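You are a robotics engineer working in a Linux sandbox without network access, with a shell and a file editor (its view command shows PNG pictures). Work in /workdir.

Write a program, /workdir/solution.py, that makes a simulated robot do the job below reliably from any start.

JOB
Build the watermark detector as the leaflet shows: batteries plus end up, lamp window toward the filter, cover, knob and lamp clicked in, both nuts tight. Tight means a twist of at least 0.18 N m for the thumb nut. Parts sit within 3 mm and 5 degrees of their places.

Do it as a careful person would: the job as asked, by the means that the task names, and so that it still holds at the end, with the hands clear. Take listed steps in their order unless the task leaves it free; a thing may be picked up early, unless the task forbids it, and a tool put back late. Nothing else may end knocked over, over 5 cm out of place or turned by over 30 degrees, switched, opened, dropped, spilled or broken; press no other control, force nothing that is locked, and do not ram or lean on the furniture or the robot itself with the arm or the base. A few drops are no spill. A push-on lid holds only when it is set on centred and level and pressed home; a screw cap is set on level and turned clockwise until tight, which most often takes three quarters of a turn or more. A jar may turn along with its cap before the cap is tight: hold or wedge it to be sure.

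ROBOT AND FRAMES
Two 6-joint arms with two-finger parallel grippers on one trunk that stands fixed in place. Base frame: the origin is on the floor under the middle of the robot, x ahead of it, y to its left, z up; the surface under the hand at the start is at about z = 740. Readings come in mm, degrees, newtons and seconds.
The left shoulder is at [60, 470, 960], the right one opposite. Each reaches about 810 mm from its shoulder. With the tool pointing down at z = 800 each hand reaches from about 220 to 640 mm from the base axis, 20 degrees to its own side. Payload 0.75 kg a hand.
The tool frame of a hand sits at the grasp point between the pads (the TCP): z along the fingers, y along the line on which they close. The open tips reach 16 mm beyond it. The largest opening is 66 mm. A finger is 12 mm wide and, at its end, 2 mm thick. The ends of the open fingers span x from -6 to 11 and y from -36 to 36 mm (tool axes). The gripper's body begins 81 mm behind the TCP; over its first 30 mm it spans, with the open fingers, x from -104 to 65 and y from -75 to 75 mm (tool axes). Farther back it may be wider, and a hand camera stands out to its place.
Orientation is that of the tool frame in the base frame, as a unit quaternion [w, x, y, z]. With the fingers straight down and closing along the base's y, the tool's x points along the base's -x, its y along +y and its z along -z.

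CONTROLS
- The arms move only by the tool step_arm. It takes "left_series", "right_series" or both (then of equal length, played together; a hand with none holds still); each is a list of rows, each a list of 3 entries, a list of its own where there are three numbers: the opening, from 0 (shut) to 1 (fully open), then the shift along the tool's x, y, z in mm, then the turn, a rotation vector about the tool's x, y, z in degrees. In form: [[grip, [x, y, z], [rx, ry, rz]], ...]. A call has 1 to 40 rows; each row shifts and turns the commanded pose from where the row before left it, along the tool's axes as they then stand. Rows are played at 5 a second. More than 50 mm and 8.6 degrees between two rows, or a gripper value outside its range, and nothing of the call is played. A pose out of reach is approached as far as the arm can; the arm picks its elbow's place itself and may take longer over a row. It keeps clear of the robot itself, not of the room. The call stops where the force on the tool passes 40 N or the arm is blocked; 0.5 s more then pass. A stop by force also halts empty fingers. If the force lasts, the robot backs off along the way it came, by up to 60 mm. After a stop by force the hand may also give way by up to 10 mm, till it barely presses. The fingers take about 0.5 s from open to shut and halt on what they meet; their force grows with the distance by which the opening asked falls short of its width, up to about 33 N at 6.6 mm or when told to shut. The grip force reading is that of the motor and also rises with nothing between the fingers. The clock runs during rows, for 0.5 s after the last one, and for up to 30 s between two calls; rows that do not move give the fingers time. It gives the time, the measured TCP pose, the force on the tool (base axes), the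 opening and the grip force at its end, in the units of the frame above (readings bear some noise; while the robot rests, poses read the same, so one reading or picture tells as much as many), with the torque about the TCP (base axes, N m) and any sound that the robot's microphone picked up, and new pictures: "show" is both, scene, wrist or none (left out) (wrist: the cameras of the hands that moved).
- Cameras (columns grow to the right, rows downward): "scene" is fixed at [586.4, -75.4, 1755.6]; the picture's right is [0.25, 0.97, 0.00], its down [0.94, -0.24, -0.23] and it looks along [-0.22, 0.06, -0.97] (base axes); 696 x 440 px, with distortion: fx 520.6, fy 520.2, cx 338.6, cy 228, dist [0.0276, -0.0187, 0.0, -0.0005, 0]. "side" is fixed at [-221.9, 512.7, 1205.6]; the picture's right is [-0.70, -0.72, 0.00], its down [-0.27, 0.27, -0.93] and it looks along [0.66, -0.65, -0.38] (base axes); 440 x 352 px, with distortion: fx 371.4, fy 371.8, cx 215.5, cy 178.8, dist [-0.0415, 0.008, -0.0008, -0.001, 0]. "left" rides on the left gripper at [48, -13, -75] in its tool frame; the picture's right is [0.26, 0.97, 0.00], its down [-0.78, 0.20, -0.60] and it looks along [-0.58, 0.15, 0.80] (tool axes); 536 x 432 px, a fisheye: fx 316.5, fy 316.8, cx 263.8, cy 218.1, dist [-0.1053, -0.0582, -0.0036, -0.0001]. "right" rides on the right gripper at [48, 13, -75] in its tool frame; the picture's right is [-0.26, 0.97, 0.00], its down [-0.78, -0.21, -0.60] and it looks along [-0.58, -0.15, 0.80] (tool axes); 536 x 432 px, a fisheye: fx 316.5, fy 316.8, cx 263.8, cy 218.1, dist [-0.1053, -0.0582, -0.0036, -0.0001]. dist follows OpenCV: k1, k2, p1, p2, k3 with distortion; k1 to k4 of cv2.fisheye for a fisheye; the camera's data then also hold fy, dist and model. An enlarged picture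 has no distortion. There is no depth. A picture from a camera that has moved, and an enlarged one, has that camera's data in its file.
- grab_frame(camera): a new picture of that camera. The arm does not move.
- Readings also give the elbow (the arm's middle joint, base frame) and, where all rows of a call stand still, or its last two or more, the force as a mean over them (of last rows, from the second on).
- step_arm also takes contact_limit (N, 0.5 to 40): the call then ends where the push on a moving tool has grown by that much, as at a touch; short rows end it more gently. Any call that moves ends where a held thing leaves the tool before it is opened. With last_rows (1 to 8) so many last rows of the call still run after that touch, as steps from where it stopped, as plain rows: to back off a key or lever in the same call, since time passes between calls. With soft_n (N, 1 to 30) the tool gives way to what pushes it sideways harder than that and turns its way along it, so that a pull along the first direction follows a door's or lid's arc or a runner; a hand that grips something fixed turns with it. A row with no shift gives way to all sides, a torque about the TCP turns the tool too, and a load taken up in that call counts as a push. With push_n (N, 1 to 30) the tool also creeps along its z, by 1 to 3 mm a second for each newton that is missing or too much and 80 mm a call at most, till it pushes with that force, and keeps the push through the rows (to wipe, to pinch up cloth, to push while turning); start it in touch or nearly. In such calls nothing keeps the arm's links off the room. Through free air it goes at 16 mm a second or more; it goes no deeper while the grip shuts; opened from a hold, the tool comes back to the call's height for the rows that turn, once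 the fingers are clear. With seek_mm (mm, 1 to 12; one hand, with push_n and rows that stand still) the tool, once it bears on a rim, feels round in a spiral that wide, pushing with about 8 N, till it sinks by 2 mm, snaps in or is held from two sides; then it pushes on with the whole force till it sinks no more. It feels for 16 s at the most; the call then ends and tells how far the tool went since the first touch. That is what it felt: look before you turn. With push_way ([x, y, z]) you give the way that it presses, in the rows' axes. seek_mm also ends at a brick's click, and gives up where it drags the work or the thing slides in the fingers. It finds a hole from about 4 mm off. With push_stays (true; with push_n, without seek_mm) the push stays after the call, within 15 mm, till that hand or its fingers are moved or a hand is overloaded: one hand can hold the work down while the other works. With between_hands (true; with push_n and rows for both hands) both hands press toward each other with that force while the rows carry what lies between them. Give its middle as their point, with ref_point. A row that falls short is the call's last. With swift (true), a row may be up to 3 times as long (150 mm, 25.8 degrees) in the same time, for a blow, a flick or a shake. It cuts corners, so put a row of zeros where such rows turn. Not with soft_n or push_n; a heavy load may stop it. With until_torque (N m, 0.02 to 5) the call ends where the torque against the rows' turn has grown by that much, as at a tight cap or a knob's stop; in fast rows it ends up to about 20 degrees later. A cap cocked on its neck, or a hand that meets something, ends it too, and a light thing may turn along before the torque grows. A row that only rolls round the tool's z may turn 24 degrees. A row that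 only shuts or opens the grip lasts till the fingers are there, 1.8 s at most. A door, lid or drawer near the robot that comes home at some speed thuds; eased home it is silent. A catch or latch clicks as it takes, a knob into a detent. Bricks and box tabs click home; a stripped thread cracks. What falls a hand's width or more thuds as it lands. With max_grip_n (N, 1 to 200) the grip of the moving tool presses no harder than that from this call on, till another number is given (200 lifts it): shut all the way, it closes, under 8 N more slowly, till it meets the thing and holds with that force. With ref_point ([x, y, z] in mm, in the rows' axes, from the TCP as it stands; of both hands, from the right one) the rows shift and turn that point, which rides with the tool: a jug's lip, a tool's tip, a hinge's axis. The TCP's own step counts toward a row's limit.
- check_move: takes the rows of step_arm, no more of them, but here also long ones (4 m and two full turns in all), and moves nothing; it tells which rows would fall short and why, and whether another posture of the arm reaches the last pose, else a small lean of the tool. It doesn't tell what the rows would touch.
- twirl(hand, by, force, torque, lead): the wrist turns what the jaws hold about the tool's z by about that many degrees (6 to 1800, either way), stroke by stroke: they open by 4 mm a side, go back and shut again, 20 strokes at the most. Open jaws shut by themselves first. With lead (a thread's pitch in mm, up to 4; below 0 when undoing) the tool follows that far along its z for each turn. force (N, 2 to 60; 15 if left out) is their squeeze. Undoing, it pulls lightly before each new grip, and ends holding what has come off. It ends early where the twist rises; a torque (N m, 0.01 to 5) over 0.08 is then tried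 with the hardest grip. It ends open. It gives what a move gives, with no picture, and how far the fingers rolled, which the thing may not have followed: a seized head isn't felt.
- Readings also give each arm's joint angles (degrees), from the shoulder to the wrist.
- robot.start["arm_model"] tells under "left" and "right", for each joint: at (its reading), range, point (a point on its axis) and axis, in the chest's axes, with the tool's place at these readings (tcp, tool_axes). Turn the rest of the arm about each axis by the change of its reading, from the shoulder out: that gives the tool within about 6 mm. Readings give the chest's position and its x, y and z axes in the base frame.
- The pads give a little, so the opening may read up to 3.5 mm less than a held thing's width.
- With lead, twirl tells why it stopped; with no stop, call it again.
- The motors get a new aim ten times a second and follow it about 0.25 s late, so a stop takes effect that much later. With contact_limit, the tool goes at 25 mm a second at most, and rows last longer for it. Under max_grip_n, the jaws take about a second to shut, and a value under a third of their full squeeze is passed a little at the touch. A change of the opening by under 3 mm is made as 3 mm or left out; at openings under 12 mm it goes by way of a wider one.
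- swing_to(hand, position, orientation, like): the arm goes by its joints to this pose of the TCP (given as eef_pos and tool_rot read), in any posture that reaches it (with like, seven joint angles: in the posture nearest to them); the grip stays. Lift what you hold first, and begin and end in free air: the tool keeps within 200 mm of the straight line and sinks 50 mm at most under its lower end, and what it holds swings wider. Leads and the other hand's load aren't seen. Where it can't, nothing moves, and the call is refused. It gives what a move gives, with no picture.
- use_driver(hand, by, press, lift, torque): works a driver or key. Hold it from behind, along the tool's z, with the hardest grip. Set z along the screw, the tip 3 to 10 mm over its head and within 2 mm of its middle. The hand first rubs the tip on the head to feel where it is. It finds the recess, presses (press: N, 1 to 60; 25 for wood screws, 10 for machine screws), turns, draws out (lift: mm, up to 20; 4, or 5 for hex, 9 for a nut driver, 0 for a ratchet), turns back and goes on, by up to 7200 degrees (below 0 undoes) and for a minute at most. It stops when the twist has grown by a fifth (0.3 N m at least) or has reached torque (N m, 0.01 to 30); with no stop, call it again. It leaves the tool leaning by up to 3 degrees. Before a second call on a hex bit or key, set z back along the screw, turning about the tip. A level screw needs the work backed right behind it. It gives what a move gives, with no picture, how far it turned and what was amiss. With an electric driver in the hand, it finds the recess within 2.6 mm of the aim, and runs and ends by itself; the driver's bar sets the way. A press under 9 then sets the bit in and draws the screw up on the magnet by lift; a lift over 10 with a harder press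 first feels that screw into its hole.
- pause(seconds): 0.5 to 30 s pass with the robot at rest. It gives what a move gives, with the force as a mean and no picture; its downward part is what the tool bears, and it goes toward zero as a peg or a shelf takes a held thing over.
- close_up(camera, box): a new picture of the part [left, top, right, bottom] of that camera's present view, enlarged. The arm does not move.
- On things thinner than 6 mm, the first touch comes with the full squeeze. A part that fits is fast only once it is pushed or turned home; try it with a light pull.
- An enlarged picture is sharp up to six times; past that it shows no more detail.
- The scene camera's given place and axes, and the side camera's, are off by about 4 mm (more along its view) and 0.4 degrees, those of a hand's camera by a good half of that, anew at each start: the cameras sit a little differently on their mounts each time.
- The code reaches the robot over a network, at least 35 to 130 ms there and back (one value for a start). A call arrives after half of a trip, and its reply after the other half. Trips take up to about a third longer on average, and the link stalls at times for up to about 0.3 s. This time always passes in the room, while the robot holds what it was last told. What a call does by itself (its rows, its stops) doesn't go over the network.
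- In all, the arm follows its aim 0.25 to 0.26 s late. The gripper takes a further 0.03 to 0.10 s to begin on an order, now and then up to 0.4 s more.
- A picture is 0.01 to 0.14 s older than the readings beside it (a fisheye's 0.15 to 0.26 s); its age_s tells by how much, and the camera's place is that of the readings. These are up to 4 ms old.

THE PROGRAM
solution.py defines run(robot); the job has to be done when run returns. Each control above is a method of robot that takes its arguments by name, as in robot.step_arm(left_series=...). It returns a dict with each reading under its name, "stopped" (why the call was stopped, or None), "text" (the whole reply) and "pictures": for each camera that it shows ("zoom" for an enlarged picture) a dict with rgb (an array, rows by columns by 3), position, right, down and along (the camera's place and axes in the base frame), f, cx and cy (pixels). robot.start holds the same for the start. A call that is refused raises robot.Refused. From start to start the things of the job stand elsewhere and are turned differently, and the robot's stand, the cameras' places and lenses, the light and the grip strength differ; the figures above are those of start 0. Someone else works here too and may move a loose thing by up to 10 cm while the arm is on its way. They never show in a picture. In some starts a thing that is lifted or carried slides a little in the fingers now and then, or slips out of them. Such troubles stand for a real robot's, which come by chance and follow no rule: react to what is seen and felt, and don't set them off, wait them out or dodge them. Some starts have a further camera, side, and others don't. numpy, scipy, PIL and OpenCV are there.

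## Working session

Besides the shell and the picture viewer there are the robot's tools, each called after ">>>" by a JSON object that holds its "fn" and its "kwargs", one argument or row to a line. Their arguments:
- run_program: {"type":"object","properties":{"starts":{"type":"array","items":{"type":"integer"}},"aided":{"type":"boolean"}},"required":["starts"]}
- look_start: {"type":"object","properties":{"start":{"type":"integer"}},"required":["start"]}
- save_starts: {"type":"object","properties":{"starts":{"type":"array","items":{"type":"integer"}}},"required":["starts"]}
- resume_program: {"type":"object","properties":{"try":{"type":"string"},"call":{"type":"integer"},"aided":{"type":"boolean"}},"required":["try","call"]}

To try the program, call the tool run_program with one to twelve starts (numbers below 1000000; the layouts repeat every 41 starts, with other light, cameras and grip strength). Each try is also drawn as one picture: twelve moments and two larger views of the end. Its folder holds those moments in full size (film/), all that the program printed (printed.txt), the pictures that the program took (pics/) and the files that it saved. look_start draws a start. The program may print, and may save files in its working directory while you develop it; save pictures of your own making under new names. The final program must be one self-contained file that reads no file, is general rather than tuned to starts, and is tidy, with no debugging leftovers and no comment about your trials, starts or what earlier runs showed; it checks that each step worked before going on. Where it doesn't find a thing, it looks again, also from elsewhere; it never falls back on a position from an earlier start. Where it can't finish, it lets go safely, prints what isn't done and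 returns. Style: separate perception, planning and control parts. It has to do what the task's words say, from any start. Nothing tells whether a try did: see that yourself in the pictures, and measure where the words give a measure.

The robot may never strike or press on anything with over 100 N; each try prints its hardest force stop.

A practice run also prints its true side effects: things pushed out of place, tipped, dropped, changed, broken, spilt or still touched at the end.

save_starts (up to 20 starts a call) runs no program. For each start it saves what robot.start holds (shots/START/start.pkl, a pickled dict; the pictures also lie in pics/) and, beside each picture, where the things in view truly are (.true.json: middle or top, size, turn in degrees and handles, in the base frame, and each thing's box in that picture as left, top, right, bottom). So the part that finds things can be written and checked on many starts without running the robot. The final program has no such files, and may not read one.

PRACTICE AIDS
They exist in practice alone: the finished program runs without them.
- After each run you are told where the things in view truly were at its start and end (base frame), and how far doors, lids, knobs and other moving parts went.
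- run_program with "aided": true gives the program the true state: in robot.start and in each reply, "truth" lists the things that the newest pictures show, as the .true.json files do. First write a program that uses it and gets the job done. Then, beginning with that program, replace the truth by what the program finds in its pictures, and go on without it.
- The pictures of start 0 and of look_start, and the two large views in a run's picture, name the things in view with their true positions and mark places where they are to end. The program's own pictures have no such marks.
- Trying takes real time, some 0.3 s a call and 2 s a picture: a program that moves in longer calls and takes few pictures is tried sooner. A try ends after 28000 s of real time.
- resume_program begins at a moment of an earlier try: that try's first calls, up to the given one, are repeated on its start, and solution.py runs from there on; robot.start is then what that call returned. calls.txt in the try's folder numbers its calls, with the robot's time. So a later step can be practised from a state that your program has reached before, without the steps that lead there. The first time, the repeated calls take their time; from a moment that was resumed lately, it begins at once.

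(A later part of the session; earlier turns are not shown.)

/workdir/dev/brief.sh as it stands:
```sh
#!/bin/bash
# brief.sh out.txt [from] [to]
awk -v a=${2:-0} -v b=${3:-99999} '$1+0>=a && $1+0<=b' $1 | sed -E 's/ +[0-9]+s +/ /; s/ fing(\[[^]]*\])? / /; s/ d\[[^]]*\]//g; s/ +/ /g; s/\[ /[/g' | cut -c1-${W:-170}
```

>>> {"fn": "run_program", "kwargs": {
  "starts": [0,1,2,3,5,6,7,8,12,15,23,37],
  "aided": true
}}

```text
start 0: the simulator could not run this start; take another

start 1: the program did not end by itself; ended at 28 s after 17 calls; force stops 0; side effects: none; picture: runs/017_start1/film.png
truly, at the start (base frame, mm): detector case middle [486.0, 105.0, 792.0], turned 47.0 degrees; anvil plate middle [389.0, -87.0, 746.0], turned 103.0 degrees; stamp carrier middle [414.0, -174.0, 745.0], turned 78.0 degrees; acrylic block middle [525.0, -129.0, 754.0], turned -32.0 degrees; pressure bridge middle [550.0, -238.0, 744.0], turned -14.0 degrees; battery middle [591.0, -51.0, 765.0], turned -116.0 degrees; battery middle [359.0, 304.0, 765.0], turned 104.0 degrees; orange filter middle [630.0, 274.0, 775.0], turned -88.0 degrees; thumb nut middle [312.0, 93.0, 747.0], turned 60.0 degrees; thumb nut middle [507.0, 354.0, 747.0], turned 41.0 degrees; battery cover middle [658.0, 350.0, 760.0], turned 98.0 degrees; plug-in lamp middle [623.0, 190.0, 766.0], turned -94.0 degrees; dimmer knob middle [435.0, 417.0, 748.0], turned -19.0 degrees; title plate middle [450.0, 515.0, 754.0], turned -90.0 degrees; cover rack middle [495.0, 515.0, 745.0], turned -90.0 degrees; album cover middle [535.0, 515.0, 753.0], turned -90.0 degrees
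truly, at the end (base frame, mm): detector case middle [486.0, 105.0, 792.0], turned 47.0 degrees; anvil plate middle [389.0, -87.0, 746.0], turned 103.0 degrees; stamp carrier middle [414.0, -174.0, 745.0], turned 78.0 degrees; acrylic block middle [525.0, -129.0, 754.0], turned -32.0 degrees; pressure bridge middle [550.0, -238.0, 744.0], turned -14.0 degrees; battery middle [591.0, -51.0, 765.0], turned -116.0 degrees; battery middle [359.0, 304.0, 765.0], turned 104.0 degrees; orange filter middle [630.0, 274.0, 775.0], turned -88.0 degrees; thumb nut middle [312.0, 93.0, 747.0], turned 60.0 degrees; thumb nut middle [507.0, 354.0, 747.0], turned 41.0 degrees; battery cover middle [658.0, 350.0, 760.0], turned 98.0 degrees; plug-in lamp middle [623.0, 190.0, 766.0], turned -94.0 degrees; dimmer knob middle [435.0, 417.0, 748.0], turned -19.0 degrees; filter stand middle [630.0, 274.0, 748.0], turned -88.0 degrees; title plate middle [450.0, 515.0, 754.0], turned -90.0 degrees; cover rack middle [495.0, 515.0, 745.0], turned -90.0 degrees

start 2: the simulator could not run this start; take another

start 3: the simulator could not run this start; take another

start 5: the simulator could not run this start; take another

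start 6: the simulator could not run this start; take another

start 7: the simulator could not run this start; take another

start 8: the program did not end by itself; ended at 39 s after 25 calls; force stops 0; side effects: none; picture: runs/017_start8/film.png
truly, at the start (base frame, mm): detector case middle [402.0, -68.0, 792.0], turned -159.0 degrees; anvil plate middle [578.0, -152.0, 746.0], turned 57.0 degrees; stamp carrier middle [332.0, -296.0, 745.0], turned 15.0 degrees; acrylic block middle [431.0, -352.0, 754.0], turned 116.0 degrees; pressure bridge middle [556.0, -314.0, 744.0], turned -133.0 degrees; battery middle [261.0, 221.0, 765.0], turned -173.0 degrees; battery middle [360.0, 62.0, 765.0], turned -85.0 degrees; orange filter middle [586.0, 142.0, 775.0], turned -74.0 degrees; thumb nut middle [436.0, 167.0, 747.0], turned 109.0 degrees; thumb nut middle [417.0, -204.0, 747.0], turned 12.0 degrees; battery cover middle [378.0, 214.0, 760.0], turned 173.0 degrees; plug-in lamp middle [517.0, 229.0, 766.0], turned -111.0 degrees; dimmer knob middle [391.0, 335.0, 748.0], turned -119.0 degrees; filter stand middle [586.0, 142.0, 748.0], turned -74.0 degrees
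truly, at the end (base frame, mm): detector case middle [402.0, -68.0, 792.0], turned -159.0 degrees; anvil plate middle [578.0, -152.0, 746.0], turned 57.0 degrees; stamp carrier middle [332.0, -296.0, 745.0], turned 15.0 degrees; acrylic block middle [431.0, -352.0, 754.0], turned 116.0 degrees; pressure bridge middle [556.0, -314.0, 744.0], turned -133.0 degrees; battery middle [261.0, 221.0, 765.0], turned -173.0 degrees; battery middle [360.0, 62.0, 765.0], turned -85.0 degrees; orange filter middle [586.0, 142.0, 775.0], turned -74.0 degrees; thumb nut middle [436.0, 167.0, 747.0], turned 109.0 degrees; thumb nut middle [417.0, -204.0, 747.0], turned 12.0 degrees; battery cover middle [378.0, 214.0, 760.0], turned 173.0 degrees; plug-in lamp middle [517.0, 229.0, 766.0], turned -111.0 degrees; dimmer knob middle [391.0, 335.0, 748.0], turned -119.0 degrees; filter stand middle [586.0, 142.0, 748.0], turned -74.0 degrees; title plate middle [400.0, 415.0, 754.0], turned -90.0 degrees; detector leaflet middle [764.0, -7.0, 873.0], turned -78.0 degrees

start 12: the simulator could not run this start; take another

start 15: the simulator could not run this start; take another

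start 23: the program ran to its end; ended at 1512 s after 896 calls; force stops 0; side effects: none; picture: runs/017_start23/film.png
truly, at the start (base frame, mm): detector case middle [417.0, 40.0, 792.0], turned 13.0 degrees; anvil plate middle [369.0, -209.0, 746.0], turned 120.0 degrees; stamp carrier middle [630.0, -72.0, 745.0], turned 158.0 degrees; acrylic block middle [542.0, -137.0, 754.0], turned 80.0 degrees; pressure bridge middle [633.0, -238.0, 744.0], turned -78.0 degrees; battery middle [391.0, 240.0, 765.0], turned -60.0 degrees; battery middle [429.0, 310.0, 765.0], turned -5.0 degrees; orange filter middle [458.0, 210.0, 775.0], turned -98.0 degrees; thumb nut middle [562.0, -217.0, 747.0], turned -109.0 degrees; thumb nut middle [574.0, 31.0, 747.0], turned 139.0 degrees; battery cover middle [587.0, 260.0, 760.0], turned 28.0 degrees; plug-in lamp middle [309.0, 217.0, 766.0], turned -114.0 degrees; dimmer knob middle [643.0, 386.0, 748.0], turned 122.0 degrees; filter stand middle [458.0, 210.0, 748.0], turned -98.0 degrees; title plate middle [450.0, 465.0, 754.0], turned -90.0 degrees; cover rack middle [495.0, 465.0, 745.0], turned -90.0 degrees
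truly, at the end (base frame, mm): detector case middle [396.0, 73.0, 792.0], turned 12.0 degrees; anvil plate middle [420.0, 63.0, 778.0], turned -168.0 degrees; stamp carrier middle [420.0, 64.0, 789.0], turned 12.0 degrees; acrylic block middle [420.0, 64.0, 808.0], turned -168.0 degrees; pressure bridge middle [420.0, 64.0, 826.0], turned 12.0 degrees; battery middle [324.0, 95.0, 783.0], turned -81.0 degrees; battery middle [329.0, 66.0, 783.0], turned -36.0 degrees; orange filter middle [412.0, 97.0, 789.0], turned -169.0 degrees; thumb nut middle [461.0, 72.0, 838.0], turned 26.0 degrees; thumb nut middle [379.0, 55.0, 838.0], turned 26.0 degrees; battery cover middle [327.0, 80.0, 792.0], turned 11.0 degrees; plug-in lamp middle [409.0, 119.0, 784.0], turned 12.0 degrees; dimmer knob middle [339.0, 22.0, 780.0], turned 71.0 degrees
trouble: the fingers bear on something
trouble: the acrylic block does not go in
the detector is built

start 37: the simulator could not run this start; take another
```

```bash
cd /workdir; ls runs | grep 017; tail -n3 runs/017_start*/out.txt | cut -c1-200; cat runs/017_start{1,8}/printed.txt; free -m; cat /sys/fs/cgroup/memory.max /sys/fs/cgroup/memory.peak /sys/fs/cgroup/memory.events /sys/fs/cgroup/cpu.max 2>&1
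```

```text
017_start0
017_start1
017_start12
017_start15
017_start2
017_start23
017_start3
017_start37
017_start5
017_start6
017_start7
017_start8
==> runs/017_start0/out.txt <==
  11     4s   survey bridg:0:2 block:0:1 cover:0:3 nut:0:2 batte:0:1 lamp:0:3 knob:0:3 nut:0:3 filte:0:4 carri:0:1 plate:0:2 batte:0:3 ODD []
  11     4s   CALIBRATE left
  13    41s    look l fing[0.98] case[0.92] d[11.  -4.1  4.8] seen5

==> runs/017_start1/out.txt <==
  16     5s   adopt filte 0.74
  16     5s   survey bridg:0:7 batte:0:9 nut:0:11 batte:0:10 plate:0:6 nut:0:7 knob:0:12 carri:0:6 block:0:8 lamp:0:11 cover:0:13 filte:0:12 ODD []
  16     5s   CALIBRATE left

==> runs/017_start12/out.txt <==
  15    29s    look l fing[0.97] case[0.0, 0.0] d[ 0.2 -0.5 -2.5] seen5
  17    58s    look l fing[0.91] case[0.97] d[-1.1 -0.2 -0.8] seen6
  17    58s   CALIBRATE right

==> runs/017_start15/out.txt <==
  29    79s     dip 2.2 moved [ 0.02 -0.67 -2.03] F [-0.6 -0.8  0.7]
  30    80s     trim [-1.05 -0.5   0.18] -> [-0.07 -0.29  0.1 ] n 1 h 0.0
  31    82s     fingers 0 -> 43.5 F [1.  0.4 4.4]

==> runs/017_start2/out.txt <==
  17    36s    look l fing[0.91] case[0.84] d[ 0.7 -0.2 -0.2] seen8
  17    36s   CALIBRATE right
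  20    66s    look r fing[0.8] case[0.84] d[-3.9  0.  -5.1] seen3

==> runs/017_start23/out.txt <==
 892  1500s  FINISH
 892  1500s   FREE_HAND left
 896  1512s  END real 3159 cpu 165

==> runs/017_start3/out.txt <==
  11     4s   adopt batte 0.74
  11     4s   survey lamp:0:2 block:0:3 bridg:0:3 nut:0:2 cover:0:3 batte:0:2 filte:0:3 knob:0:4 plate:0:3 carri:0:3 nut:0:1 batte:0:2 ODD []
  11     4s   CALIBRATE left

==> runs/017_start37/out.txt <==
  16     3s   survey bridg:0:9 nut:0:6 nut:0:7 block:0:6 batte:0:5 plate:0:10 batte:0:8 filte:0:6 knob:0:6 cover:0:6 carri:0:8 lamp:0:7 ODD []
  16     3s   CALIBRATE left
  18    50s    look l fing[0.97] case[0.91] d[ 3.4 -5.5  4. ] seen3

==> runs/017_start5/out.txt <==
   0     0s  FOLD_UP
   2     3s  SURVEY
   5     3s   adopt case 0.62

==> runs/017_start6/out.txt <==
   0     0s  FOLD_UP
   2     4s  SURVEY

==> runs/017_start7/out.txt <==
  31    78s     trim [0.56 2.31 0.11] -> [0.13 0.34 0.2 ] n 1 h -0.6
  32    79s     fingers 0 -> 43.5 F [-0.4  0.4  4.7]
  34    82s    look r fing case[0.91] d[ 0.7 -0.2  1.6] seen2 block[0.98] d[ 0.2  0.3 -0.3 -0.6 -0.  -0.2]

==> runs/017_start8/out.txt <==
  20    26s    look l fing[0.95] case[0.93] d[-1.  -0.8 -2.8] seen4
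  22    32s    look l fing[0.96] case[0.95] d[1.2 0.6 0.5] seen2
  22    32s   CALIBRATE right
               total        used        free      shared  buff/cache   available
Mem:            3987         370        3456          13         383        3616
Swap:              0           0           0
cat: /sys/fs/cgroup/memory.max: No such file or directory
cat: /sys/fs/cgroup/memory.peak: No such file or directory
cat: /sys/fs/cgroup/memory.events: No such file or directory
cat: /sys/fs/cgroup/cpu.max: No such file or directory
```

```bash
cd /workdir && W=175 dev/brief.sh runs/017_start23/out.txt 291 300;  W=175 dev/brief.sh runs/017_start23/out.txt 372 455; W=175 dev/brief.sh runs/017_start23/out.txt 549 590
```

```text
 291 look r case[0.0, 0.0] seen2 bridg[1.0]
 291 RELOCATE right carri w54 lean50 direct0 carri
 291 TAKE right carri w54 lean50 direct0
 293 look r case[1.0] seen2 carri[0.92]
 294 trim [-1.21 1.44 0.11] -> [-1.21 1.44 0.11] n 0 h 5.2
 296 look r case[0.0, 0.0] seen1 carri[0.92]
 297 trim [-0.76 0.63 0.67] -> [-0.11 0.39 0.88] n 1 h 4.5
 298 dip 4.5 moved [-0.42 0.87 0.13] F [-1.2 -0.5 1.1]
 298 trim [0.35 -0.46 0.48] -> [0.35 -0.46 0.48] n 0 h 4.6
 299 dip 4.6 moved [-0.11 0.09 -0.23] F [-2.3 -0.6 0.8]
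 299 trim [0.4 -0.58 0.47] -> [0.4 -0.58 0.47] n 0 h 4.4
 300 dip 4.4 moved [-0.1 -0. -0.29] F [-2.4 -1.3 1.3]
 300 TROUBLE the fingers bear on something
 300 FREE_HAND right
 372 trim [-1.65 0.69 -0. ] -> [0.3 0.7 0.03] n 2 h 0.9
 373 fingers 0 -> 43.5 F [2.4 -2. 7.1]
 375 look l case[0.0, 0.0] seen2 block[0.9]
 376 ENTER left block [22. -14. 54.]
 379 look l case[0.98] seen4 block[0.86] incase[22.1 -13.9 76. ] lean0.3 yaw0.2 TRUE[22.6 -14. ] z74.0 t1
 381 look l case[0.99] seen3 block[0.84] incase[22.4 -14.3 61.3] lean0.0 yaw-0.2 TRUE[22.6 -14. ] z60.0 t0
 382 trim [0.37 -1.01 0.22] -> [0.3 0.04 0.3 ] n 1 h 4.2
 383 dip 9.2 moved [-0.5 1.06 -5.46] F [-1.8 -1.4 10.5]
 384 look l case[0.98] seen3 block[0.97] incase[21.9 -13.9 55. ] lean0.2 yaw0.1 TRUE[22.6 -14. ] z54.0 t0
 385 rub block moved [0.03 -0.02 0.1 ] F [-1.8 -0.1 7.4]
 386 dip 4.1 moved [0.01 0.01 0. ] F [-0.7 0.4 7.6]
 387 look l case[0.96] seen3 block[0.96] incase[21.9 -13.9 55.1] lean0.2 yaw-0.1 TRUE[22.6 -14. ] z54.0 t0
 388 rub block moved [-0.02 0.11 0.1 ] F [-0.7 0.3 7. ]
 389 dip 4.2 moved [-0. 0. -0.1] F [-1.1 0.3 6.3]
 390 look l case[0.98] seen3 block[0.99] incase[21.9 -13.8 55.2] lean0.1 yaw-0.1 TRUE[22.8 -13. ] z54.0 t0
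 391 rub block moved [-0. 0.11 0.01] F [-0.6 -0.3 7.1]
 392 dip 4.2 moved [0. 0. 0.] F [-0.8 -0.1 8. ]
 393 look l case[0.98] seen3 block[0.96] incase[21.9 -13.8 55.2] lean0.2 yaw-0.2 TRUE[22.8 -13. ] z54.0 t0
 394 rub block moved [-0.09 -0.04 0.18] F [-0.9 0. 4.7]
 396 look l case[0.99] seen4 block[0.88] incase[22.3 -14.9 73.8] lean0.0 yaw-0.1 TRUE[23.4 -15.2] z72.0 t0
 398 look l case[0.97] seen3 block[0.87] incase[21.4 -13.4 60.2] lean0.2 yaw-0.2 TRUE[21.8 -12.8] z58.0 t1
 403 trim [1.43 -1.42 0.16] -> [0.13 0.12 -0.1 ] n 5 h 2.0
 404 dip 7.0 moved [-0.78 0.48 -2.44] F [-0.9 0.8 5.3]
 405 look l case[0.98] seen3 block[0.96] incase[21.6 -13.7 55.4] lean0.1 yaw-0.1 TRUE[22.8 -13. ] z54.0 t1
 406 rub block moved [0.22 -0. -0.13] F [-2. 2.2 5.1]
 407 dip 4.3 moved [-0.02 0. 0.11] F [-3.9 2.3 4.9]
 408 look l case[0.97] seen3 block[0.96] incase[21.8 -13.7 55.4] lean0.1 yaw-0.2 TRUE[22.8 -13. ] z54.0 t1
 409 rub block moved [0.11 -0.19 -0.06] F [-2.4 0.8 6.2]
 410 dip 4.3 moved [-0.01 -0.19 -0.11] F [-3.8 2.1 7.5]
 411 look l case[0.98] seen3 block[0.96] incase[21.8 -14.1 55.3] lean0.1 yaw-0.2 TRUE[22.6 -14. ] z54.0 t1
 412 rub block moved [-0.08 0.31 0.18] F [-2.2 0.6 5. ]
 413 dip 4.4 moved [-0.01 0.02 0.02] F [-1.3 -0.4 5.6]
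 414 look l case[0.98] seen3 block[0.96] incase[21.8 -13.7 55.4] lean0.1 yaw-0.2 TRUE[22.8 -13. ] z54.0 t1
 415 rub block moved [-0.03 0.01 -0.1 ] F [-0.6 -2.7 6.7]
 417 look l case[0.98] seen4 block[0.88] incase[22.1 -15.4 72.4] lean0.3 yaw-0.4 TRUE[23.4 -15.2] z71.0 t1
 419 look l case[0.98] seen3 block[0.85] incase[21.9 -13.8 61.3] lean0.1 yaw0.2 TRUE[22.8 -13. ] z59.0 t1
 421 trim [1.02 -1.39 -0.25] -> [0.16 0.04 -0.07] n 2 h 0.4
 422 dip 5.4 moved [-0.19 -0.13 -1.33] F [-1.8 1. 5.6]
 423 look l case[0.97] seen3 block[0.97] incase[21.8 -14.5 55.3] lean0.4 yaw0.0 TRUE[22.6 -14. ] z54.0 t0
 424 rub block moved [-0.02 -0.04 0.04] F [-3. 2. 3.8]
 425 dip 4.3 moved [0.08 0.11 -0.01] F [-1.9 2.1 3.7]
 426 look l case[0.98] seen3 block[0.96] incase[21.8 -14.5 55.4] lean0.1 yaw-0.3 TRUE[22.6 -14. ] z54.0 t1
 427 rub block moved [0.04 -0.16 -0.12] F [-2.2 0.8 6.9]
 428 dip 4.2 moved [-0.01 0.12 -0.11] F [-0.8 -2.6 7.6]
 429 look l case[0.98] seen3 block[0.94] incase[21.8 -14.5 55.2] lean0.0 yaw-0.3 TRUE[22.6 -14. ] z54.0 t1
 430 rub block moved [-0.02 0. 0.01] F [-1.3 -1.2 8.6]
 431 dip 4.2 moved [0.01 0.09 -0.1 ] F [-0.3 -1.2 9.1]
 432 look l case[0.98] seen3 block[0.93] incase[21.9 -14.4 55.2] lean0.1 yaw-0.3 TRUE[22.6 -14. ] z53.0 t1
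 433 rub block moved [-0.09 -0. -0. ] F [-1.3 -1.9 8.6]
 435 look l case[0.97] seen4 block[0.86] incase[22.8 -14. 72.3] lean0.3 yaw-0.1 TRUE[23.6 -14.2] z70.0 t1
 437 look l case[0.99] seen3 block[0.85] incase[22. -14.3 61. ] lean0.5 yaw0.6 TRUE[22.6 -14. ] z59.0 t1
 442 trim [0.75 -0.95 -0.64] -> [0.2 -0.31 -0.16] n 5 h 1.3
 443 dip 6.3 moved [0.31 -1.05 -1.98] F [-2.6 2.3 6.5]
 444 look l case[0.98] seen3 block[0.96] incase[21.9 -15.1 55.2] lean0.5 yaw-0.1 TRUE[22.4 -15. ] z54.0 t0
 445 rub block moved [-0.28 0.92 0.19] F [-1.9 0.9 4.9]
 446 dip 4.4 moved [0.1 0.19 -0.1 ] F [-0.8 0.3 6.9]
 447 look l case[0.97] seen3 block[0.96] incase[21.9 -13.9 55.3] lean0.2 yaw-0.3 TRUE[22.8 -13. ] z54.0 t1
 448 rub block moved [-0.01 -0.03 0.02] F [-1.5 -1.7 6.9]
 449 dip 4.3 moved [-0. -0.01 -0.09] F [-1.9 -1.3 8. ]
 450 look l case[0.97] seen3 block[0.96] incase[21.9 -13.8 55.2] lean0.1 yaw-0.3 TRUE[22.8 -13. ] z53.0 t1
 451 rub block moved [-0.17 0.06 0.09] F [-4.1 1.4 5.4]
 452 dip 4.3 moved [-0. 0.01 0.12] F [-3.5 1.7 6.3]
 453 look l case[0.97] seen3 block[0.97] incase[21.8 -13.8 55.4] lean0.2 yaw-0.1 TRUE[22.8 -13. ] z54.0 t1
 454 rub block moved [0.02 -0.12 -0.1 ] F [-4.1 2.6 6. ]
 455 TROUBLE the acrylic block does not go in
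 455 FREE_HAND left
 549 ENTER left lamp [22. 42. 18.]
 551 look l case[0.96] seen5 lamp[0.99] incase[20.3 42.8 51.2] lean0.1 yaw-0.3 TRUE[20.3 42.7] z51.0 t0
 553 look l case[0.77] seen5 lamp[0.98] incase[20.3 42.2 37.4] lean0.4 yaw0.0 TRUE[21.1 41.5] z37.0 t0
 556 trim [3.16 -1.28 0. ] -> [-0.25 -0.16 0. ] n 3 h 4.3
 557 dip 9.3 moved [0.4 1.72 -4.31] F [-1.1 0.6 6.1]
 558 look l case[0.82] seen5 lamp[1.0] incase[23.7 43. 32.1] lean0.3 yaw0.1 TRUE[24.4 42.9] z32.0 t0
 559 rub lamp moved [-0.01 -0.09 -0. ] F [-0.3 2.4 9.7]
 560 dip 5.1 moved [0.09 0. 0. ] F [-0.2 1.9 10.4]
 561 look l case[0.8] seen5 lamp[1.0] incase[23.6 42.8 32. ] lean0.1 yaw0.5 TRUE[24.4 42.9] z32.0 t0
 562 rub lamp moved [-0.01 -0.09 -0. ] F [-0.3 3.3 11.3]
 563 dip 5.0 moved [0.01 0.02 -0.01] F [-1.3 4.4 10.5]
 564 look l case[0.84] seen5 lamp[1.0] incase[23.5 42.9 32.1] lean0.2 yaw0.3 TRUE[24.4 42.9] z32.0 t0
 565 rub lamp moved [0.1 0.01 0. ] F [-1.6 3.5 11. ]
 566 dip 5.1 moved [0. 0. 0.] F [0.4 1.1 11.8]
 567 look l case[0.84] seen5 lamp[1.0] incase[23.4 42.8 32.1] lean0.2 yaw0.3 TRUE[24.2 41.9] z32.0 t0
 568 rub lamp moved [-0.1 -0.01 0.08] F [-1.5 3.2 6.8]
 570 look l case[0.83] seen5 lamp[1.0] incase[22.1 42.1 48.8] lean0.3 yaw0.3 TRUE[23.1 41.1] z49.0 t0
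 572 look l case[0.91] seen5 lamp[1.0] incase[21.6 41.6 39.1] lean0.2 yaw0.0 TRUE[22.1 41.3] z39.0 t0
 579 trim [2.11 -1.37 -0.03] -> [-0.2 -0.01 -0.19] n 7 h 2.8
 580 dip 7.8 moved [-1.45 1.66 -3.73] F [-0.5 -0.4 3.5]
 581 look l case[0.89] seen5 lamp[1.0] incase[21.8 43.6 31.3] lean0.4 yaw0.1 TRUE[22.5 43.3] z31.0 t0
 582 rub lamp moved [0.51 -0.87 -3.05] F [-2.5 3.5 3. ]
 583 dip 1.2 moved [0.11 -0.12 -0.32] F [-2.1 2.6 4.3]
 584 look l case[0.81] seen5 lamp[1.0] incase[21.7 42.4 27.9] lean0.3 yaw0.4 TRUE[22.3 42.3] z28.0 t0
 584 PUSH_HOME left lamp [22. 42. 18.]
 587 dip 4.0 moved [0.12 -0.02 -0.02] F [-8.5 9. 8.1]
 588 press 8 moved [-0.25 0.35 -0.32] F [2.2 -1.6 13.9]
 589 press 14 moved [-0.21 0.16 -0.49] F [4.6 -4.5 16.4]
 590 TEXT step_arm heard: snap
 590 press 20 moved [-0.05 0.19 -4.29] F [10.2 -9. 19.8]
```

View /workdir/runs/017_start23/film.png

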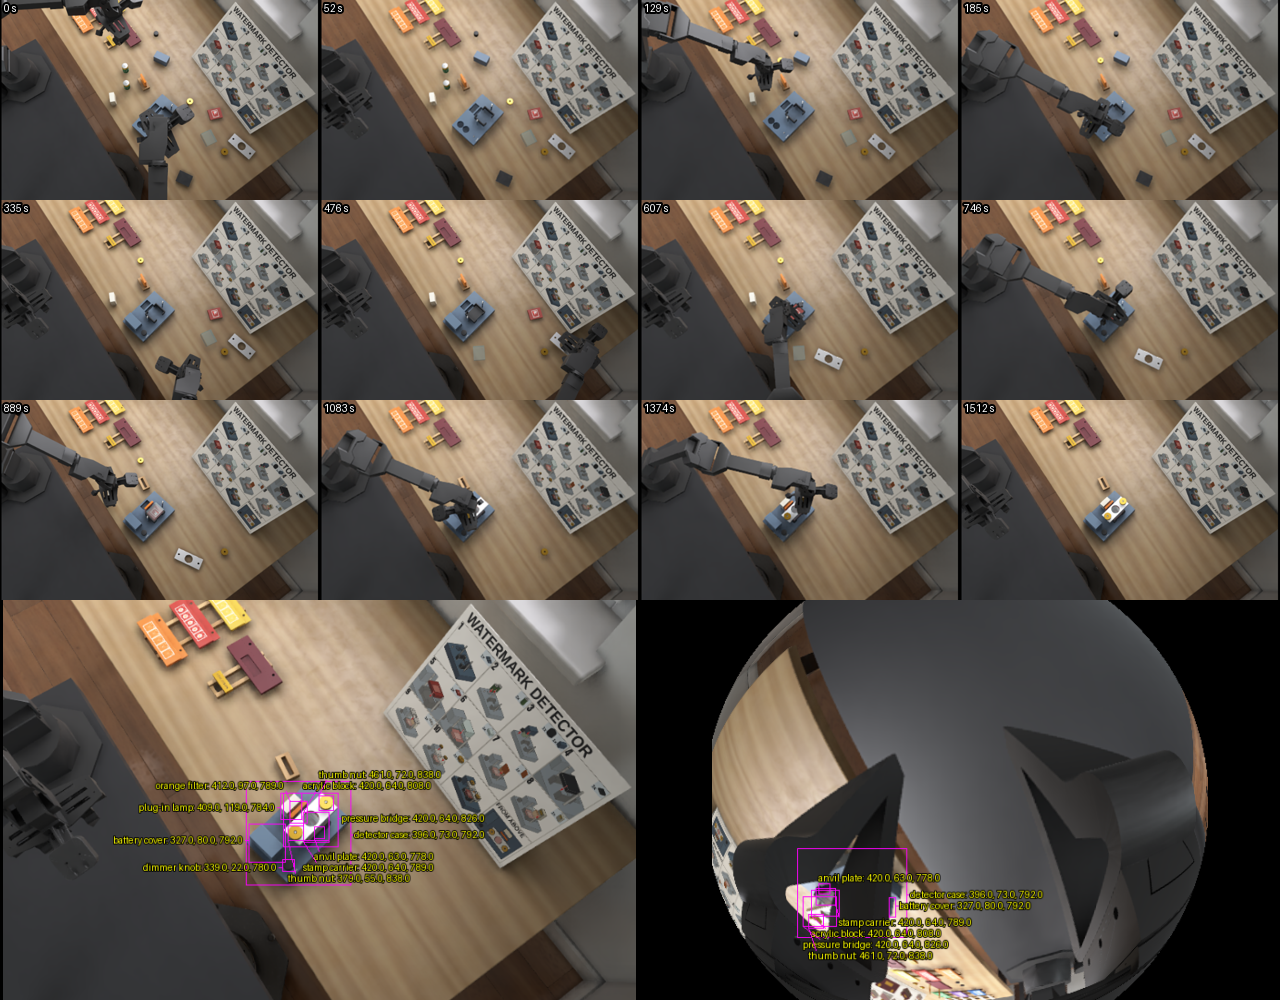

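>>> {"fn": "run_program", "kwargs": {
  "starts": [0,1,2,3,5,6,7,8,12,37],
  "aided": true
}}

```text
start 0: the program ran to its end; ended at 893 s after 656 calls; force stops 0; side effects: none; picture: runs/018_start0/film.png
truly, at the start (base frame, mm): detector case middle [446.0, -25.0, 792.0], turned -88.0 degrees; anvil plate middle [342.0, -177.0, 746.0], turned -68.0 degrees; stamp carrier middle [292.0, -88.0, 745.0], turned 142.0 degrees; acrylic block middle [326.0, -274.0, 754.0], turned 118.0 degrees; pressure bridge middle [440.0, -302.0, 744.0], turned 84.0 degrees; battery middle [272.0, -14.0, 765.0], turned 118.0 degrees; battery middle [534.0, 129.0, 765.0], turned 0.0 degrees; orange filter middle [580.0, 212.0, 775.0], turned -106.0 degrees; thumb nut middle [327.0, -1.0, 747.0], turned 52.0 degrees; thumb nut middle [396.0, 105.0, 747.0], turned -170.0 degrees; battery cover middle [490.0, 244.0, 760.0], turned 95.0 degrees; plug-in lamp middle [583.0, -102.0, 766.0], turned -98.0 degrees; dimmer knob middle [343.0, 161.0, 748.0], turned 134.0 degrees; filter stand middle [580.0, 212.0, 748.0], turned -106.0 degrees; title plate middle [400.0, 415.0, 754.0], turned -90.0 degrees; cover rack middle [445.0, 415.0, 745.0], turned -90.0 degrees
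truly, at the end (base frame, mm): detector case middle [368.0, -42.0, 792.0], turned -89.0 degrees; anvil plate middle [354.0, -64.0, 778.0], turned -89.0 degrees; stamp carrier middle [354.0, -64.0, 789.0], turned 91.0 degrees; acrylic block middle [354.0, -64.0, 808.0], turned 92.0 degrees; pressure bridge middle [353.0, -65.0, 826.0], turned 91.0 degrees; battery middle [372.0, 24.0, 783.0], turned 165.0 degrees; battery middle [402.0, 24.0, 783.0], turned -30.0 degrees; orange filter middle [389.0, -64.0, 789.0], turned 91.0 degrees; thumb nut middle [355.0, -106.0, 838.0], turned 16.0 degrees; thumb nut middle [353.0, -22.0, 838.0], turned 125.0 degrees; battery cover middle [387.0, 24.0, 792.0], turned 91.0 degrees; plug-in lamp middle [410.0, -63.0, 784.0], turned -88.0 degrees; dimmer knob middle [328.0, 23.0, 780.0], turned 120.0 degrees; title plate middle [400.0, 415.0, 754.0], turned -90.0 degrees
the detector is built

start 1: the program ran to its end; ended at 1106 s after 759 calls; force stops 0; side effects: none; picture: runs/018_start1/film.png
truly, at the start (base frame, mm): detector case middle [486.0, 105.0, 792.0], turned 47.0 degrees; anvil plate middle [389.0, -87.0, 746.0], turned 103.0 degrees; stamp carrier middle [414.0, -174.0, 745.0], turned 78.0 degrees; acrylic block middle [525.0, -129.0, 754.0], turned -32.0 degrees; pressure bridge middle [550.0, -238.0, 744.0], turned -14.0 degrees; battery middle [591.0, -51.0, 765.0], turned -116.0 degrees; battery middle [359.0, 304.0, 765.0], turned 104.0 degrees; orange filter middle [630.0, 274.0, 775.0], turned -88.0 degrees; thumb nut middle [312.0, 93.0, 747.0], turned 60.0 degrees; thumb nut middle [507.0, 354.0, 747.0], turned 41.0 degrees; battery cover middle [658.0, 350.0, 760.0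], turned 98.0 degrees; plug-in lamp middle [623.0, 190.0, 766.0], turned -94.0 degrees; dimmer knob middle [435.0, 417.0, 748.0], turned -19.0 degrees; title plate middle [450.0, 515.0, 754.0], turned -90.0 degrees; cover rack middle [495.0, 515.0, 745.0], turned -90.0 degrees; album cover middle [535.0, 515.0, 753.0], turned -90.0 degrees
truly, at the end (base frame, mm): detector case middle [452.0, 130.0, 792.0], turned 46.0 degrees; anvil plate middle [477.0, 136.0, 778.0], turned -134.0 degrees; stamp carrier middle [478.0, 137.0, 789.0], turned -134.0 degrees; acrylic block middle [478.0, 137.0, 808.0], turned -134.0 degrees; pressure bridge middle [478.0, 136.0, 826.0], turned -134.0 degrees; battery middle [402.0, 87.0, 783.0], turned -52.0 degrees; battery middle [380.0, 108.0, 783.0], turned 93.0 degrees; orange filter middle [454.0, 160.0, 789.0], turned -134.0 degrees; thumb nut middle [507.0, 167.0, 838.0], turned 63.0 degrees; thumb nut middle [448.0, 106.0, 838.0], turned -67.0 degrees; battery cover middle [391.0, 98.0, 792.0], turned 46.0 degrees; plug-in lamp middle [437.0, 176.0, 784.0], turned 45.0 degrees; dimmer knob middle [434.0, 57.0, 780.0], turned -51.0 degrees
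trouble: the plug-in lamp is not where it was
the detector is built

start 2: the program ran to its end; ended at 1172 s after 833 calls; force stops 0; side effects: none; picture: runs/018_start2/film.png
truly, at the start (base frame, mm): detector case middle [511.0, -115.0, 792.0], turned -177.0 degrees; anvil plate middle [452.0, -249.0, 746.0], turned 145.0 degrees; stamp carrier middle [512.0, -329.0, 745.0], turned 81.0 degrees; acrylic block middle [308.0, -231.0, 754.0], turned 87.0 degrees; pressure bridge middle [615.0, -266.0, 744.0], turned -52.0 degrees; battery middle [359.0, -64.0, 765.0], turned -93.0 degrees; battery middle [359.0, 43.0, 765.0], turned 34.0 degrees; orange filter middle [514.0, 102.0, 775.0], turned -117.0 degrees; thumb nut middle [561.0, 19.0, 747.0], turned -98.0 degrees; thumb nut middle [659.0, -115.0, 747.0], turned -170.0 degrees; battery cover middle [427.0, 0.0, 760.0], turned 3.0 degrees; plug-in lamp middle [651.0, 63.0, 766.0], turned 118.0 degrees; dimmer knob middle [429.0, 134.0, 748.0], turned 100.0 degrees; filter stand middle [514.0, 102.0, 748.0], turned -117.0 degrees
truly, at the end (base frame, mm): detector case middle [391.0, -123.0, 792.0], turned -176.0 degrees; anvil plate middle [369.0, -110.0, 778.0], turned -176.0 degrees; stamp carrier middle [369.0, -110.0, 789.0], turned 3.0 degrees; acrylic block middle [369.0, -110.0, 808.0], turned 3.0 degrees; pressure bridge middle [368.0, -110.0, 826.0], turned 3.0 degrees; battery middle [460.0, -154.0, 783.0], turned -119.0 degrees; battery middle [458.0, -124.0, 783.0], turned 140.0 degrees; orange filter middle [371.0, -144.0, 789.0], turned -176.0 degrees; thumb nut middle [410.0, -108.0, 838.0], turned -4.0 degrees; thumb nut middle [326.0, -113.0, 838.0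], turned 147.0 degrees; battery cover middle [458.0, -140.0, 792.0], turned -176.0 degrees; plug-in lamp middle [372.0, -166.0, 784.0], turned -176.0 degrees; dimmer knob middle [454.0, -81.0, 780.0], turned -50.0 degrees
trouble: the detector case is not where it was
trouble: the detector case is not where it was
trouble: the thumb nut is not where it was
trouble: stopped in row 7 (right hand): the held thing left the tool; the commanded pose is now the measured one
the detector is built

start 3: the program ran to its end; ended at 1106 s after 785 calls; force stops 0; side effects: none; picture: runs/018_start3/film.png
truly, at the start (base frame, mm): detector case middle [515.0, 34.0, 792.0], turned -150.0 degrees; anvil plate middle [506.0, -247.0, 746.0], turned 12.0 degrees; stamp carrier middle [539.0, -116.0, 745.0], turned -90.0 degrees; acrylic block middle [641.0, -197.0, 754.0], turned 16.0 degrees; pressure bridge middle [390.0, -243.0, 744.0], turned -55.0 degrees; battery middle [366.0, 3.0, 765.0], turned 44.0 degrees; battery middle [336.0, -101.0, 765.0], turned 141.0 degrees; orange filter middle [588.0, 207.0, 775.0], turned -93.0 degrees; thumb nut middle [364.0, 85.0, 747.0], turned -66.0 degrees; thumb nut middle [397.0, -141.0, 747.0], turned 6.0 degrees; battery cover middle [337.0, 299.0, 760.0], turned -9.0 degrees; plug-in lamp middle [427.0, 180.0, 766.0], turned -6.0 degrees; dimmer knob middle [595.0, 272.0, 748.0], turned -15.0 degrees; filter stand middle [588.0, 207.0, 748.0], turned -93.0 degrees; title plate middle [450.0, 465.0, 754.0], turned -90.0 degrees
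truly, at the end (base frame, mm): detector case middle [431.0, 137.0, 792.0], turned -150.0 degrees; anvil plate middle [405.0, 138.0, 778.0], turned -150.0 degrees; stamp carrier middle [405.0, 138.0, 789.0], turned 30.0 degrees; acrylic block middle [405.0, 138.0, 808.0], turned -150.0 degrees; pressure bridge middle [405.0, 138.0, 826.0], turned 30.0 degrees; battery middle [506.0, 139.0, 783.0], turned 72.0 degrees; battery middle [490.0, 166.0, 783.0], turned 2.0 degrees; orange filter middle [421.0, 109.0, 789.0], turned 30.0 degrees; thumb nut middle [441.0, 159.0, 838.0], turned -120.0 degrees; thumb nut middle [368.0, 117.0, 838.0], turned 13.0 degrees; battery cover middle [498.0, 152.0, 792.0], turned 31.0 degrees; plug-in lamp middle [433.0, 90.0, 784.0], turned -150.0 degrees; dimmer knob middle [469.0, 203.0, 780.0], turned 15.0 degrees
the detector is built

start 5: the program ran to its end; ended at 1242 s after 892 calls; force stops 0; side effects: none; picture: runs/018_start5/film.png
truly, at the start (base frame, mm): detector case middle [504.0, 87.0, 792.0], turned -59.0 degrees; anvil plate middle [298.0, -193.0, 746.0], turned -133.0 degrees; stamp carrier middle [595.0, -126.0, 745.0], turned -93.0 degrees; acrylic block middle [626.0, -269.0, 754.0], turned -90.0 degrees; pressure bridge middle [406.0, -281.0, 744.0], turned -28.0 degrees; battery middle [472.0, -54.0, 765.0], turned 89.0 degrees; battery middle [349.0, 27.0, 765.0], turned 128.0 degrees; orange filter middle [496.0, 250.0, 775.0], turned -87.0 degrees; thumb nut middle [381.0, -81.0, 747.0], turned -42.0 degrees; thumb nut middle [309.0, -21.0, 747.0], turned -177.0 degrees; battery cover middle [396.0, 342.0, 760.0], turned -123.0 degrees; plug-in lamp middle [707.0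, 329.0, 766.0], turned 179.0 degrees; dimmer knob middle [320.0, 110.0, 748.0], turned 13.0 degrees; filter stand middle [496.0, 250.0, 748.0], turned -87.0 degrees; title plate middle [400.0, 465.0, 754.0], turned -90.0 degrees
truly, at the end (base frame, mm): detector case middle [347.0, 19.0, 792.0], turned -60.0 degrees; anvil plate middle [346.0, -8.0, 778.0], turned -60.0 degrees; stamp carrier middle [346.0, -7.0, 789.0], turned -59.0 degrees; acrylic block middle [345.0, -8.0, 808.0], turned 120.0 degrees; pressure bridge middle [346.0, -7.0, 826.0], turned 121.0 degrees; battery middle [319.0, 79.0, 783.0], turned 141.0 degrees; battery middle [345.0, 94.0, 783.0], turned 119.0 degrees; orange filter middle [376.0, 10.0, 789.0], turned -59.0 degrees; thumb nut middle [324.0, 29.0, 838.0], turned -72.0 degrees; thumb nut middle [367.0, -43.0, 838.0], turned 113.0 degrees; battery cover middle [331.0, 87.0, 792.0], turned -59.0 degrees; plug-in lamp middle [394.0, 22.0, 784.0], turned -60.0 degrees; dimmer knob middle [280.0, 57.0, 780.0], turned 5.0 degrees
trouble: the dimmer knob is not where it was
trouble: the pressure bridge does not go home
the detector is built

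start 6: the program ran to its end; ended at 1099 s after 888 calls; force stops 0; side effects: none; picture: runs/018_start6/film.png
truly, at the start (base frame, mm): detector case middle [456.0, -46.0, 792.0], turned 168.0 degrees; anvil plate middle [319.0, -280.0, 746.0], turned 32.0 degrees; stamp carrier middle [278.0, -93.0, 745.0], turned 33.0 degrees; acrylic block middle [401.0, 106.0, 754.0], turned -87.0 degrees; pressure bridge middle [550.0, -231.0, 744.0], turned 138.0 degrees; battery middle [478.0, 99.0, 765.0], turned 120.0 degrees; battery middle [271.0, 35.0, 765.0], turned -153.0 degrees; orange filter middle [439.0, 267.0, 775.0], turned -122.0 degrees; thumb nut middle [344.0, -173.0, 747.0], turned 6.0 degrees; thumb nut middle [365.0, 199.0, 747.0], turned 66.0 degrees; battery cover middle [310.0, 288.0, 760.0], turned -150.0 degrees; plug-in lamp middle [550.0, 274.0, 766.0], turned 49.0 degrees; dimmer knob middle [347.0, 105.0, 748.0], turned -93.0 degrees; filter stand middle [439.0, 267.0, 748.0], turned -122.0 degrees; title plate middle [400.0, 415.0, 754.0], turned -90.0 degrees; cover rack middle [445.0, 415.0, 745.0], turned -90.0 degrees
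truly, at the end (base frame, mm): detector case middle [343.0, 2.0, 792.0], turned 170.0 degrees; anvil plate middle [324.0, 21.0, 778.0], turned -10.0 degrees; stamp carrier middle [325.0, 20.0, 789.0], turned -10.0 degrees; acrylic block middle [325.0, 19.0, 808.0], turned -10.0 degrees; pressure bridge middle [324.0, 20.0, 826.0], turned 170.0 degrees; battery middle [402.0, -45.0, 783.0], turned 107.0 degrees; battery middle [407.0, -15.0, 783.0], turned -149.0 degrees; orange filter middle [318.0, -13.0, 789.0], turned 170.0 degrees; thumb nut middle [283.0, 27.0, 838.0], turned -41.0 degrees; thumb nut middle [366.0, 13.0, 838.0], turned 57.0 degrees; battery cover middle [405.0, -30.0, 792.0], turned 170.0 degrees; plug-in lamp middle [314.0, -34.0, 784.0], turned 170.0 degrees; dimmer knob middle [415.0, 28.0, 780.0], turned -116.0 degrees; filter stand middle [437.0, 268.0, 748.0], turned -122.0 degrees; title plate middle [400.0, 415.0, 754.0], turned -90.0 degrees
trouble: the pressure bridge does not go home
the detector is built

start 7: the program ran to its end; ended at 718 s after 554 calls; force stops 0; side effects: wd bridge is still touched; picture: runs/018_start7/film.png
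truly, at the start (base frame, mm): detector case middle [534.0, -73.0, 792.0], turned -139.0 degrees; anvil plate middle [633.0, -341.0, 746.0], turned -6.0 degrees; stamp carrier middle [334.0, -304.0, 745.0], turned -69.0 degrees; acrylic block middle [349.0, -130.0, 754.0], turned 38.0 degrees; pressure bridge middle [487.0, -304.0, 744.0], turned -150.0 degrees; battery middle [364.0, 134.0, 765.0], turned 126.0 degrees; battery middle [524.0, 142.0, 765.0], turned 152.0 degrees; orange filter middle [601.0, 190.0, 775.0], turned -68.0 degrees; thumb nut middle [309.0, 158.0, 747.0], turned -51.0 degrees; thumb nut middle [371.0, -23.0, 747.0], turned -150.0 degrees; battery cover middle [463.0, 255.0, 760.0], turned -88.0 degrees; plug-in lamp middle [500.0, -215.0, 766.0], turned 86.0 degrees; dimmer knob middle [356.0, 78.0, 748.0], turned -84.0 degrees
truly, at the end (base frame, mm): detector case middle [434.0, -171.0, 792.0], turned -140.0 degrees; anvil plate middle [409.0, -175.0, 778.0], turned 41.0 degrees; stamp carrier middle [409.0, -175.0, 789.0], turned -140.0 degrees; acrylic block middle [408.0, -175.0, 808.0], turned 41.0 degrees; pressure bridge middle [407.0, -179.0, 1098.0], turned -140.0 degrees; battery middle [507.0, -156.0, 783.0], turned 88.0 degrees; battery middle [489.0, -133.0, 783.0], turned 38.0 degrees; orange filter middle [431.0, -200.0, 789.0], turned 41.0 degrees; thumb nut middle [309.0, 158.0, 747.0], turned -51.0 degrees; thumb nut middle [371.0, -23.0, 747.0], turned -150.0 degrees; battery cover middle [498.0, -144.0, 792.0], turned 41.0 degrees; plug-in lamp middle [445.0, -217.0, 784.0], turned -140.0 degrees; dimmer knob middle [460.0, -99.0, 780.0], turned -146.0 degrees
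trouble: the acrylic block is not where it was
trouble: the pressure bridge does not go home
trouble: there is no room for the pressure bridge
trouble: there is no room for the pressure bridge
trouble: there is no room for the pressure bridge
trouble: there is no room for the pressure bridge
trouble: there is no room for the pressure bridge
trouble: there is no room for the pressure bridge
giving up: a step failed too often
trouble: there is no room for the pressure bridge
trouble: there is no room for the pressure bridge
trouble: there is no room for the pressure bridge
not done: fitting the pressure bridge, fitting the thumb nut, fitting the thumb nut, tightening the nuts

start 8: the program ran to its end; ended at 1025 s after 745 calls; force stops 0; side effects: none; picture: runs/018_start8/film.png
truly, at the start (base frame, mm): detector case middle [402.0, -68.0, 792.0], turned -159.0 degrees; anvil plate middle [578.0, -152.0, 746.0], turned 57.0 degrees; stamp carrier middle [332.0, -296.0, 745.0], turned 15.0 degrees; acrylic block middle [431.0, -352.0, 754.0], turned 116.0 degrees; pressure bridge middle [556.0, -314.0, 744.0], turned -133.0 degrees; battery middle [261.0, 221.0, 765.0], turned -173.0 degrees; battery middle [360.0, 62.0, 765.0], turned -85.0 degrees; orange filter middle [586.0, 142.0, 775.0], turned -74.0 degrees; thumb nut middle [436.0, 167.0, 747.0], turned 109.0 degrees; thumb nut middle [417.0, -204.0, 747.0], turned 12.0 degrees; battery cover middle [378.0, 214.0, 760.0], turned 173.0 degrees; plug-in lamp middle [517.0, 229.0, 766.0], turned -111.0 degrees; dimmer knob middle [391.0, 335.0, 748.0], turned -119.0 degrees; filter stand middle [586.0, 142.0, 748.0], turned -74.0 degrees
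truly, at the end (base frame, mm): detector case middle [378.0, -104.0, 792.0], turned -157.0 degrees; anvil plate middle [352.0, -99.0, 778.0], turned -157.0 degrees; stamp carrier middle [353.0, -98.0, 789.0], turned 23.0 degrees; acrylic block middle [353.0, -99.0, 808.0], turned -157.0 degrees; pressure bridge middle [353.0, -99.0, 826.0], turned -157.0 degrees; battery middle [441.0, -83.0, 783.0], turned -167.0 degrees; orange filter middle [366.0, -130.0, 789.0], turned 23.0 degrees; thumb nut middle [314.0, -115.0, 838.0], turned 36.0 degrees; thumb nut middle [391.0, -83.0, 838.0], turned 20.0 degrees; battery cover middle [447.0, -98.0, 792.0], turned -157.0 degrees; plug-in lamp middle [374.0, -151.0, 784.0], turned -157.0 degrees; dimmer knob middle [425.0, -43.0, 780.0], turned -110.0 degrees; title plate middle [400.0, 415.0, 754.0], turned -90.0 degrees
trouble: the battery is not where it was
the detector is built

start 12: the program ran to its end; ended at 1240 s after 837 calls; force stops 0; side effects: none; picture: runs/018_start12/film.png
truly, at the start (base frame, mm): detector case middle [572.0, -129.0, 792.0], turned 174.0 degrees; anvil plate middle [495.0, -252.0, 746.0], turned 48.0 degrees; stamp carrier middle [393.0, -413.0, 745.0], turned -86.0 degrees; acrylic block middle [395.0, -245.0, 754.0], turned 115.0 degrees; pressure bridge middle [597.0, -435.0, 744.0], turned 82.0 degrees; battery middle [580.0, 113.0, 765.0], turned -64.0 degrees; battery middle [357.0, -38.0, 765.0], turned -153.0 degrees; orange filter middle [544.0, 29.0, 775.0], turned -65.0 degrees; thumb nut middle [483.0, -4.0, 747.0], turned 110.0 degrees; thumb nut middle [474.0, 90.0, 747.0], turned -176.0 degrees; battery cover middle [445.0, 227.0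, 760.0], turned 115.0 degrees; plug-in lamp middle [408.0, -167.0, 766.0], turned 145.0 degrees; dimmer knob middle [590.0, 204.0, 748.0], turned 160.0 degrees; filter stand middle [544.0, 29.0, 748.0], turned -65.0 degrees
truly, at the end (base frame, mm): detector case middle [453.0, -202.0, 792.0], turned 171.0 degrees; anvil plate middle [434.0, -184.0, 778.0], turned -9.0 degrees; stamp carrier middle [434.0, -184.0, 789.0], turned 171.0 degrees; acrylic block middle [433.0, -185.0, 808.0], turned -9.0 degrees; pressure bridge middle [433.0, -184.0, 826.0], turned -8.0 degrees; battery middle [517.0, -218.0, 783.0], turned -85.0 degrees; battery middle [513.0, -247.0, 783.0], turned 166.0 degrees; orange filter middle [429.0, -218.0, 789.0], turned -9.0 degrees; thumb nut middle [475.0, -191.0, 839.0], turned 46.0 degrees; thumb nut middle [500.0, -180.0, 785.0], turned -141.0 degrees; battery cover middle [515.0, -233.0, 792.0], turned -9.0 degrees; plug-in lamp middle [425.0, -240.0, 784.0], turned 171.0 degrees; dimmer knob middle [524.0, -174.0, 780.0], turned 151.0 degrees
trouble: the battery is not where it was
trouble: the pressure bridge does not go home
trouble: the thumb nut does not sit in its place
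trouble: the thumb nut is not in sight
trouble: the thumb nut is not in sight
trouble: the thumb nut is not in sight
trouble: the thumb nut is not in sight
trouble: the thumb nut is not where it was
trouble: the thumb nut is not where it was
trouble: the thumb nut is not in sight
giving up: a step failed too often
not done: fitting the thumb nut, tightening the nuts

start 37: the program ran to its end; ended at 928 s after 688 calls; force stops 0; side effects: none; picture: runs/018_start37/film.png
truly, at the start (base frame, mm): detector case middle [491.0, -181.0, 792.0], turned -95.0 degrees; anvil plate middle [397.0, -498.0, 746.0], turned -173.0 degrees; stamp carrier middle [416.0, -338.0, 745.0], turned 31.0 degrees; acrylic block middle [330.0, -43.0, 754.0], turned 125.0 degrees; pressure bridge middle [529.0, -427.0, 744.0], turned 43.0 degrees; battery middle [319.0, -194.0, 765.0], turned -39.0 degrees; battery middle [321.0, 141.0, 765.0], turned -54.0 degrees; orange filter middle [520.0, 129.0, 775.0], turned -106.0 degrees; thumb nut middle [603.0, -54.0, 747.0], turned -32.0 degrees; thumb nut middle [498.0, 20.0, 747.0], turned 173.0 degrees; battery cover middle [425.0, -38.0, 760.0], turned -111.0 degrees; plug-in lamp middle [695.0, 104.0, 766.0], turned -107.0 degrees; dimmer knob middle [372.0, 24.0, 748.0], turned -9.0 degrees; title plate middle [450.0, 265.0, 754.0], turned -90.0 degrees; filter stand middle [520.0, 129.0, 748.0], turned -106.0 degrees; cover rack middle [495.0, 265.0, 745.0], turned -90.0 degrees
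truly, at the end (base frame, mm): detector case middle [453.0, -200.0, 792.0], turned -94.0 degrees; anvil plate middle [439.0, -221.0, 778.0], turned -94.0 degrees; stamp carrier middle [439.0, -221.0, 789.0], turned 86.0 degrees; acrylic block middle [438.0, -221.0, 808.0], turned 86.0 degrees; pressure bridge middle [438.0, -221.0, 826.0], turned 86.0 degrees; battery middle [494.0, -137.0, 783.0], turned -39.0 degrees; battery middle [465.0, -135.0, 783.0], turned -118.0 degrees; orange filter middle [472.0, -223.0, 789.0], turned 86.0 degrees; thumb nut middle [441.0, -179.0, 838.0], turned -129.0 degrees; thumb nut middle [435.0, -263.0, 838.0], turned 126.0 degrees; battery cover middle [479.0, -136.0, 792.0], turned -94.0 degrees; plug-in lamp middle [494.0, -225.0, 784.0], turned -94.0 degrees; dimmer knob middle [420.0, -132.0, 780.0], turned 48.0 degrees; title plate middle [450.0, 265.0, 754.0], turned -90.0 degrees; orange album leaf middle [393.0, 445.0, 753.0], turned -90.0 degrees
the detector is built
```

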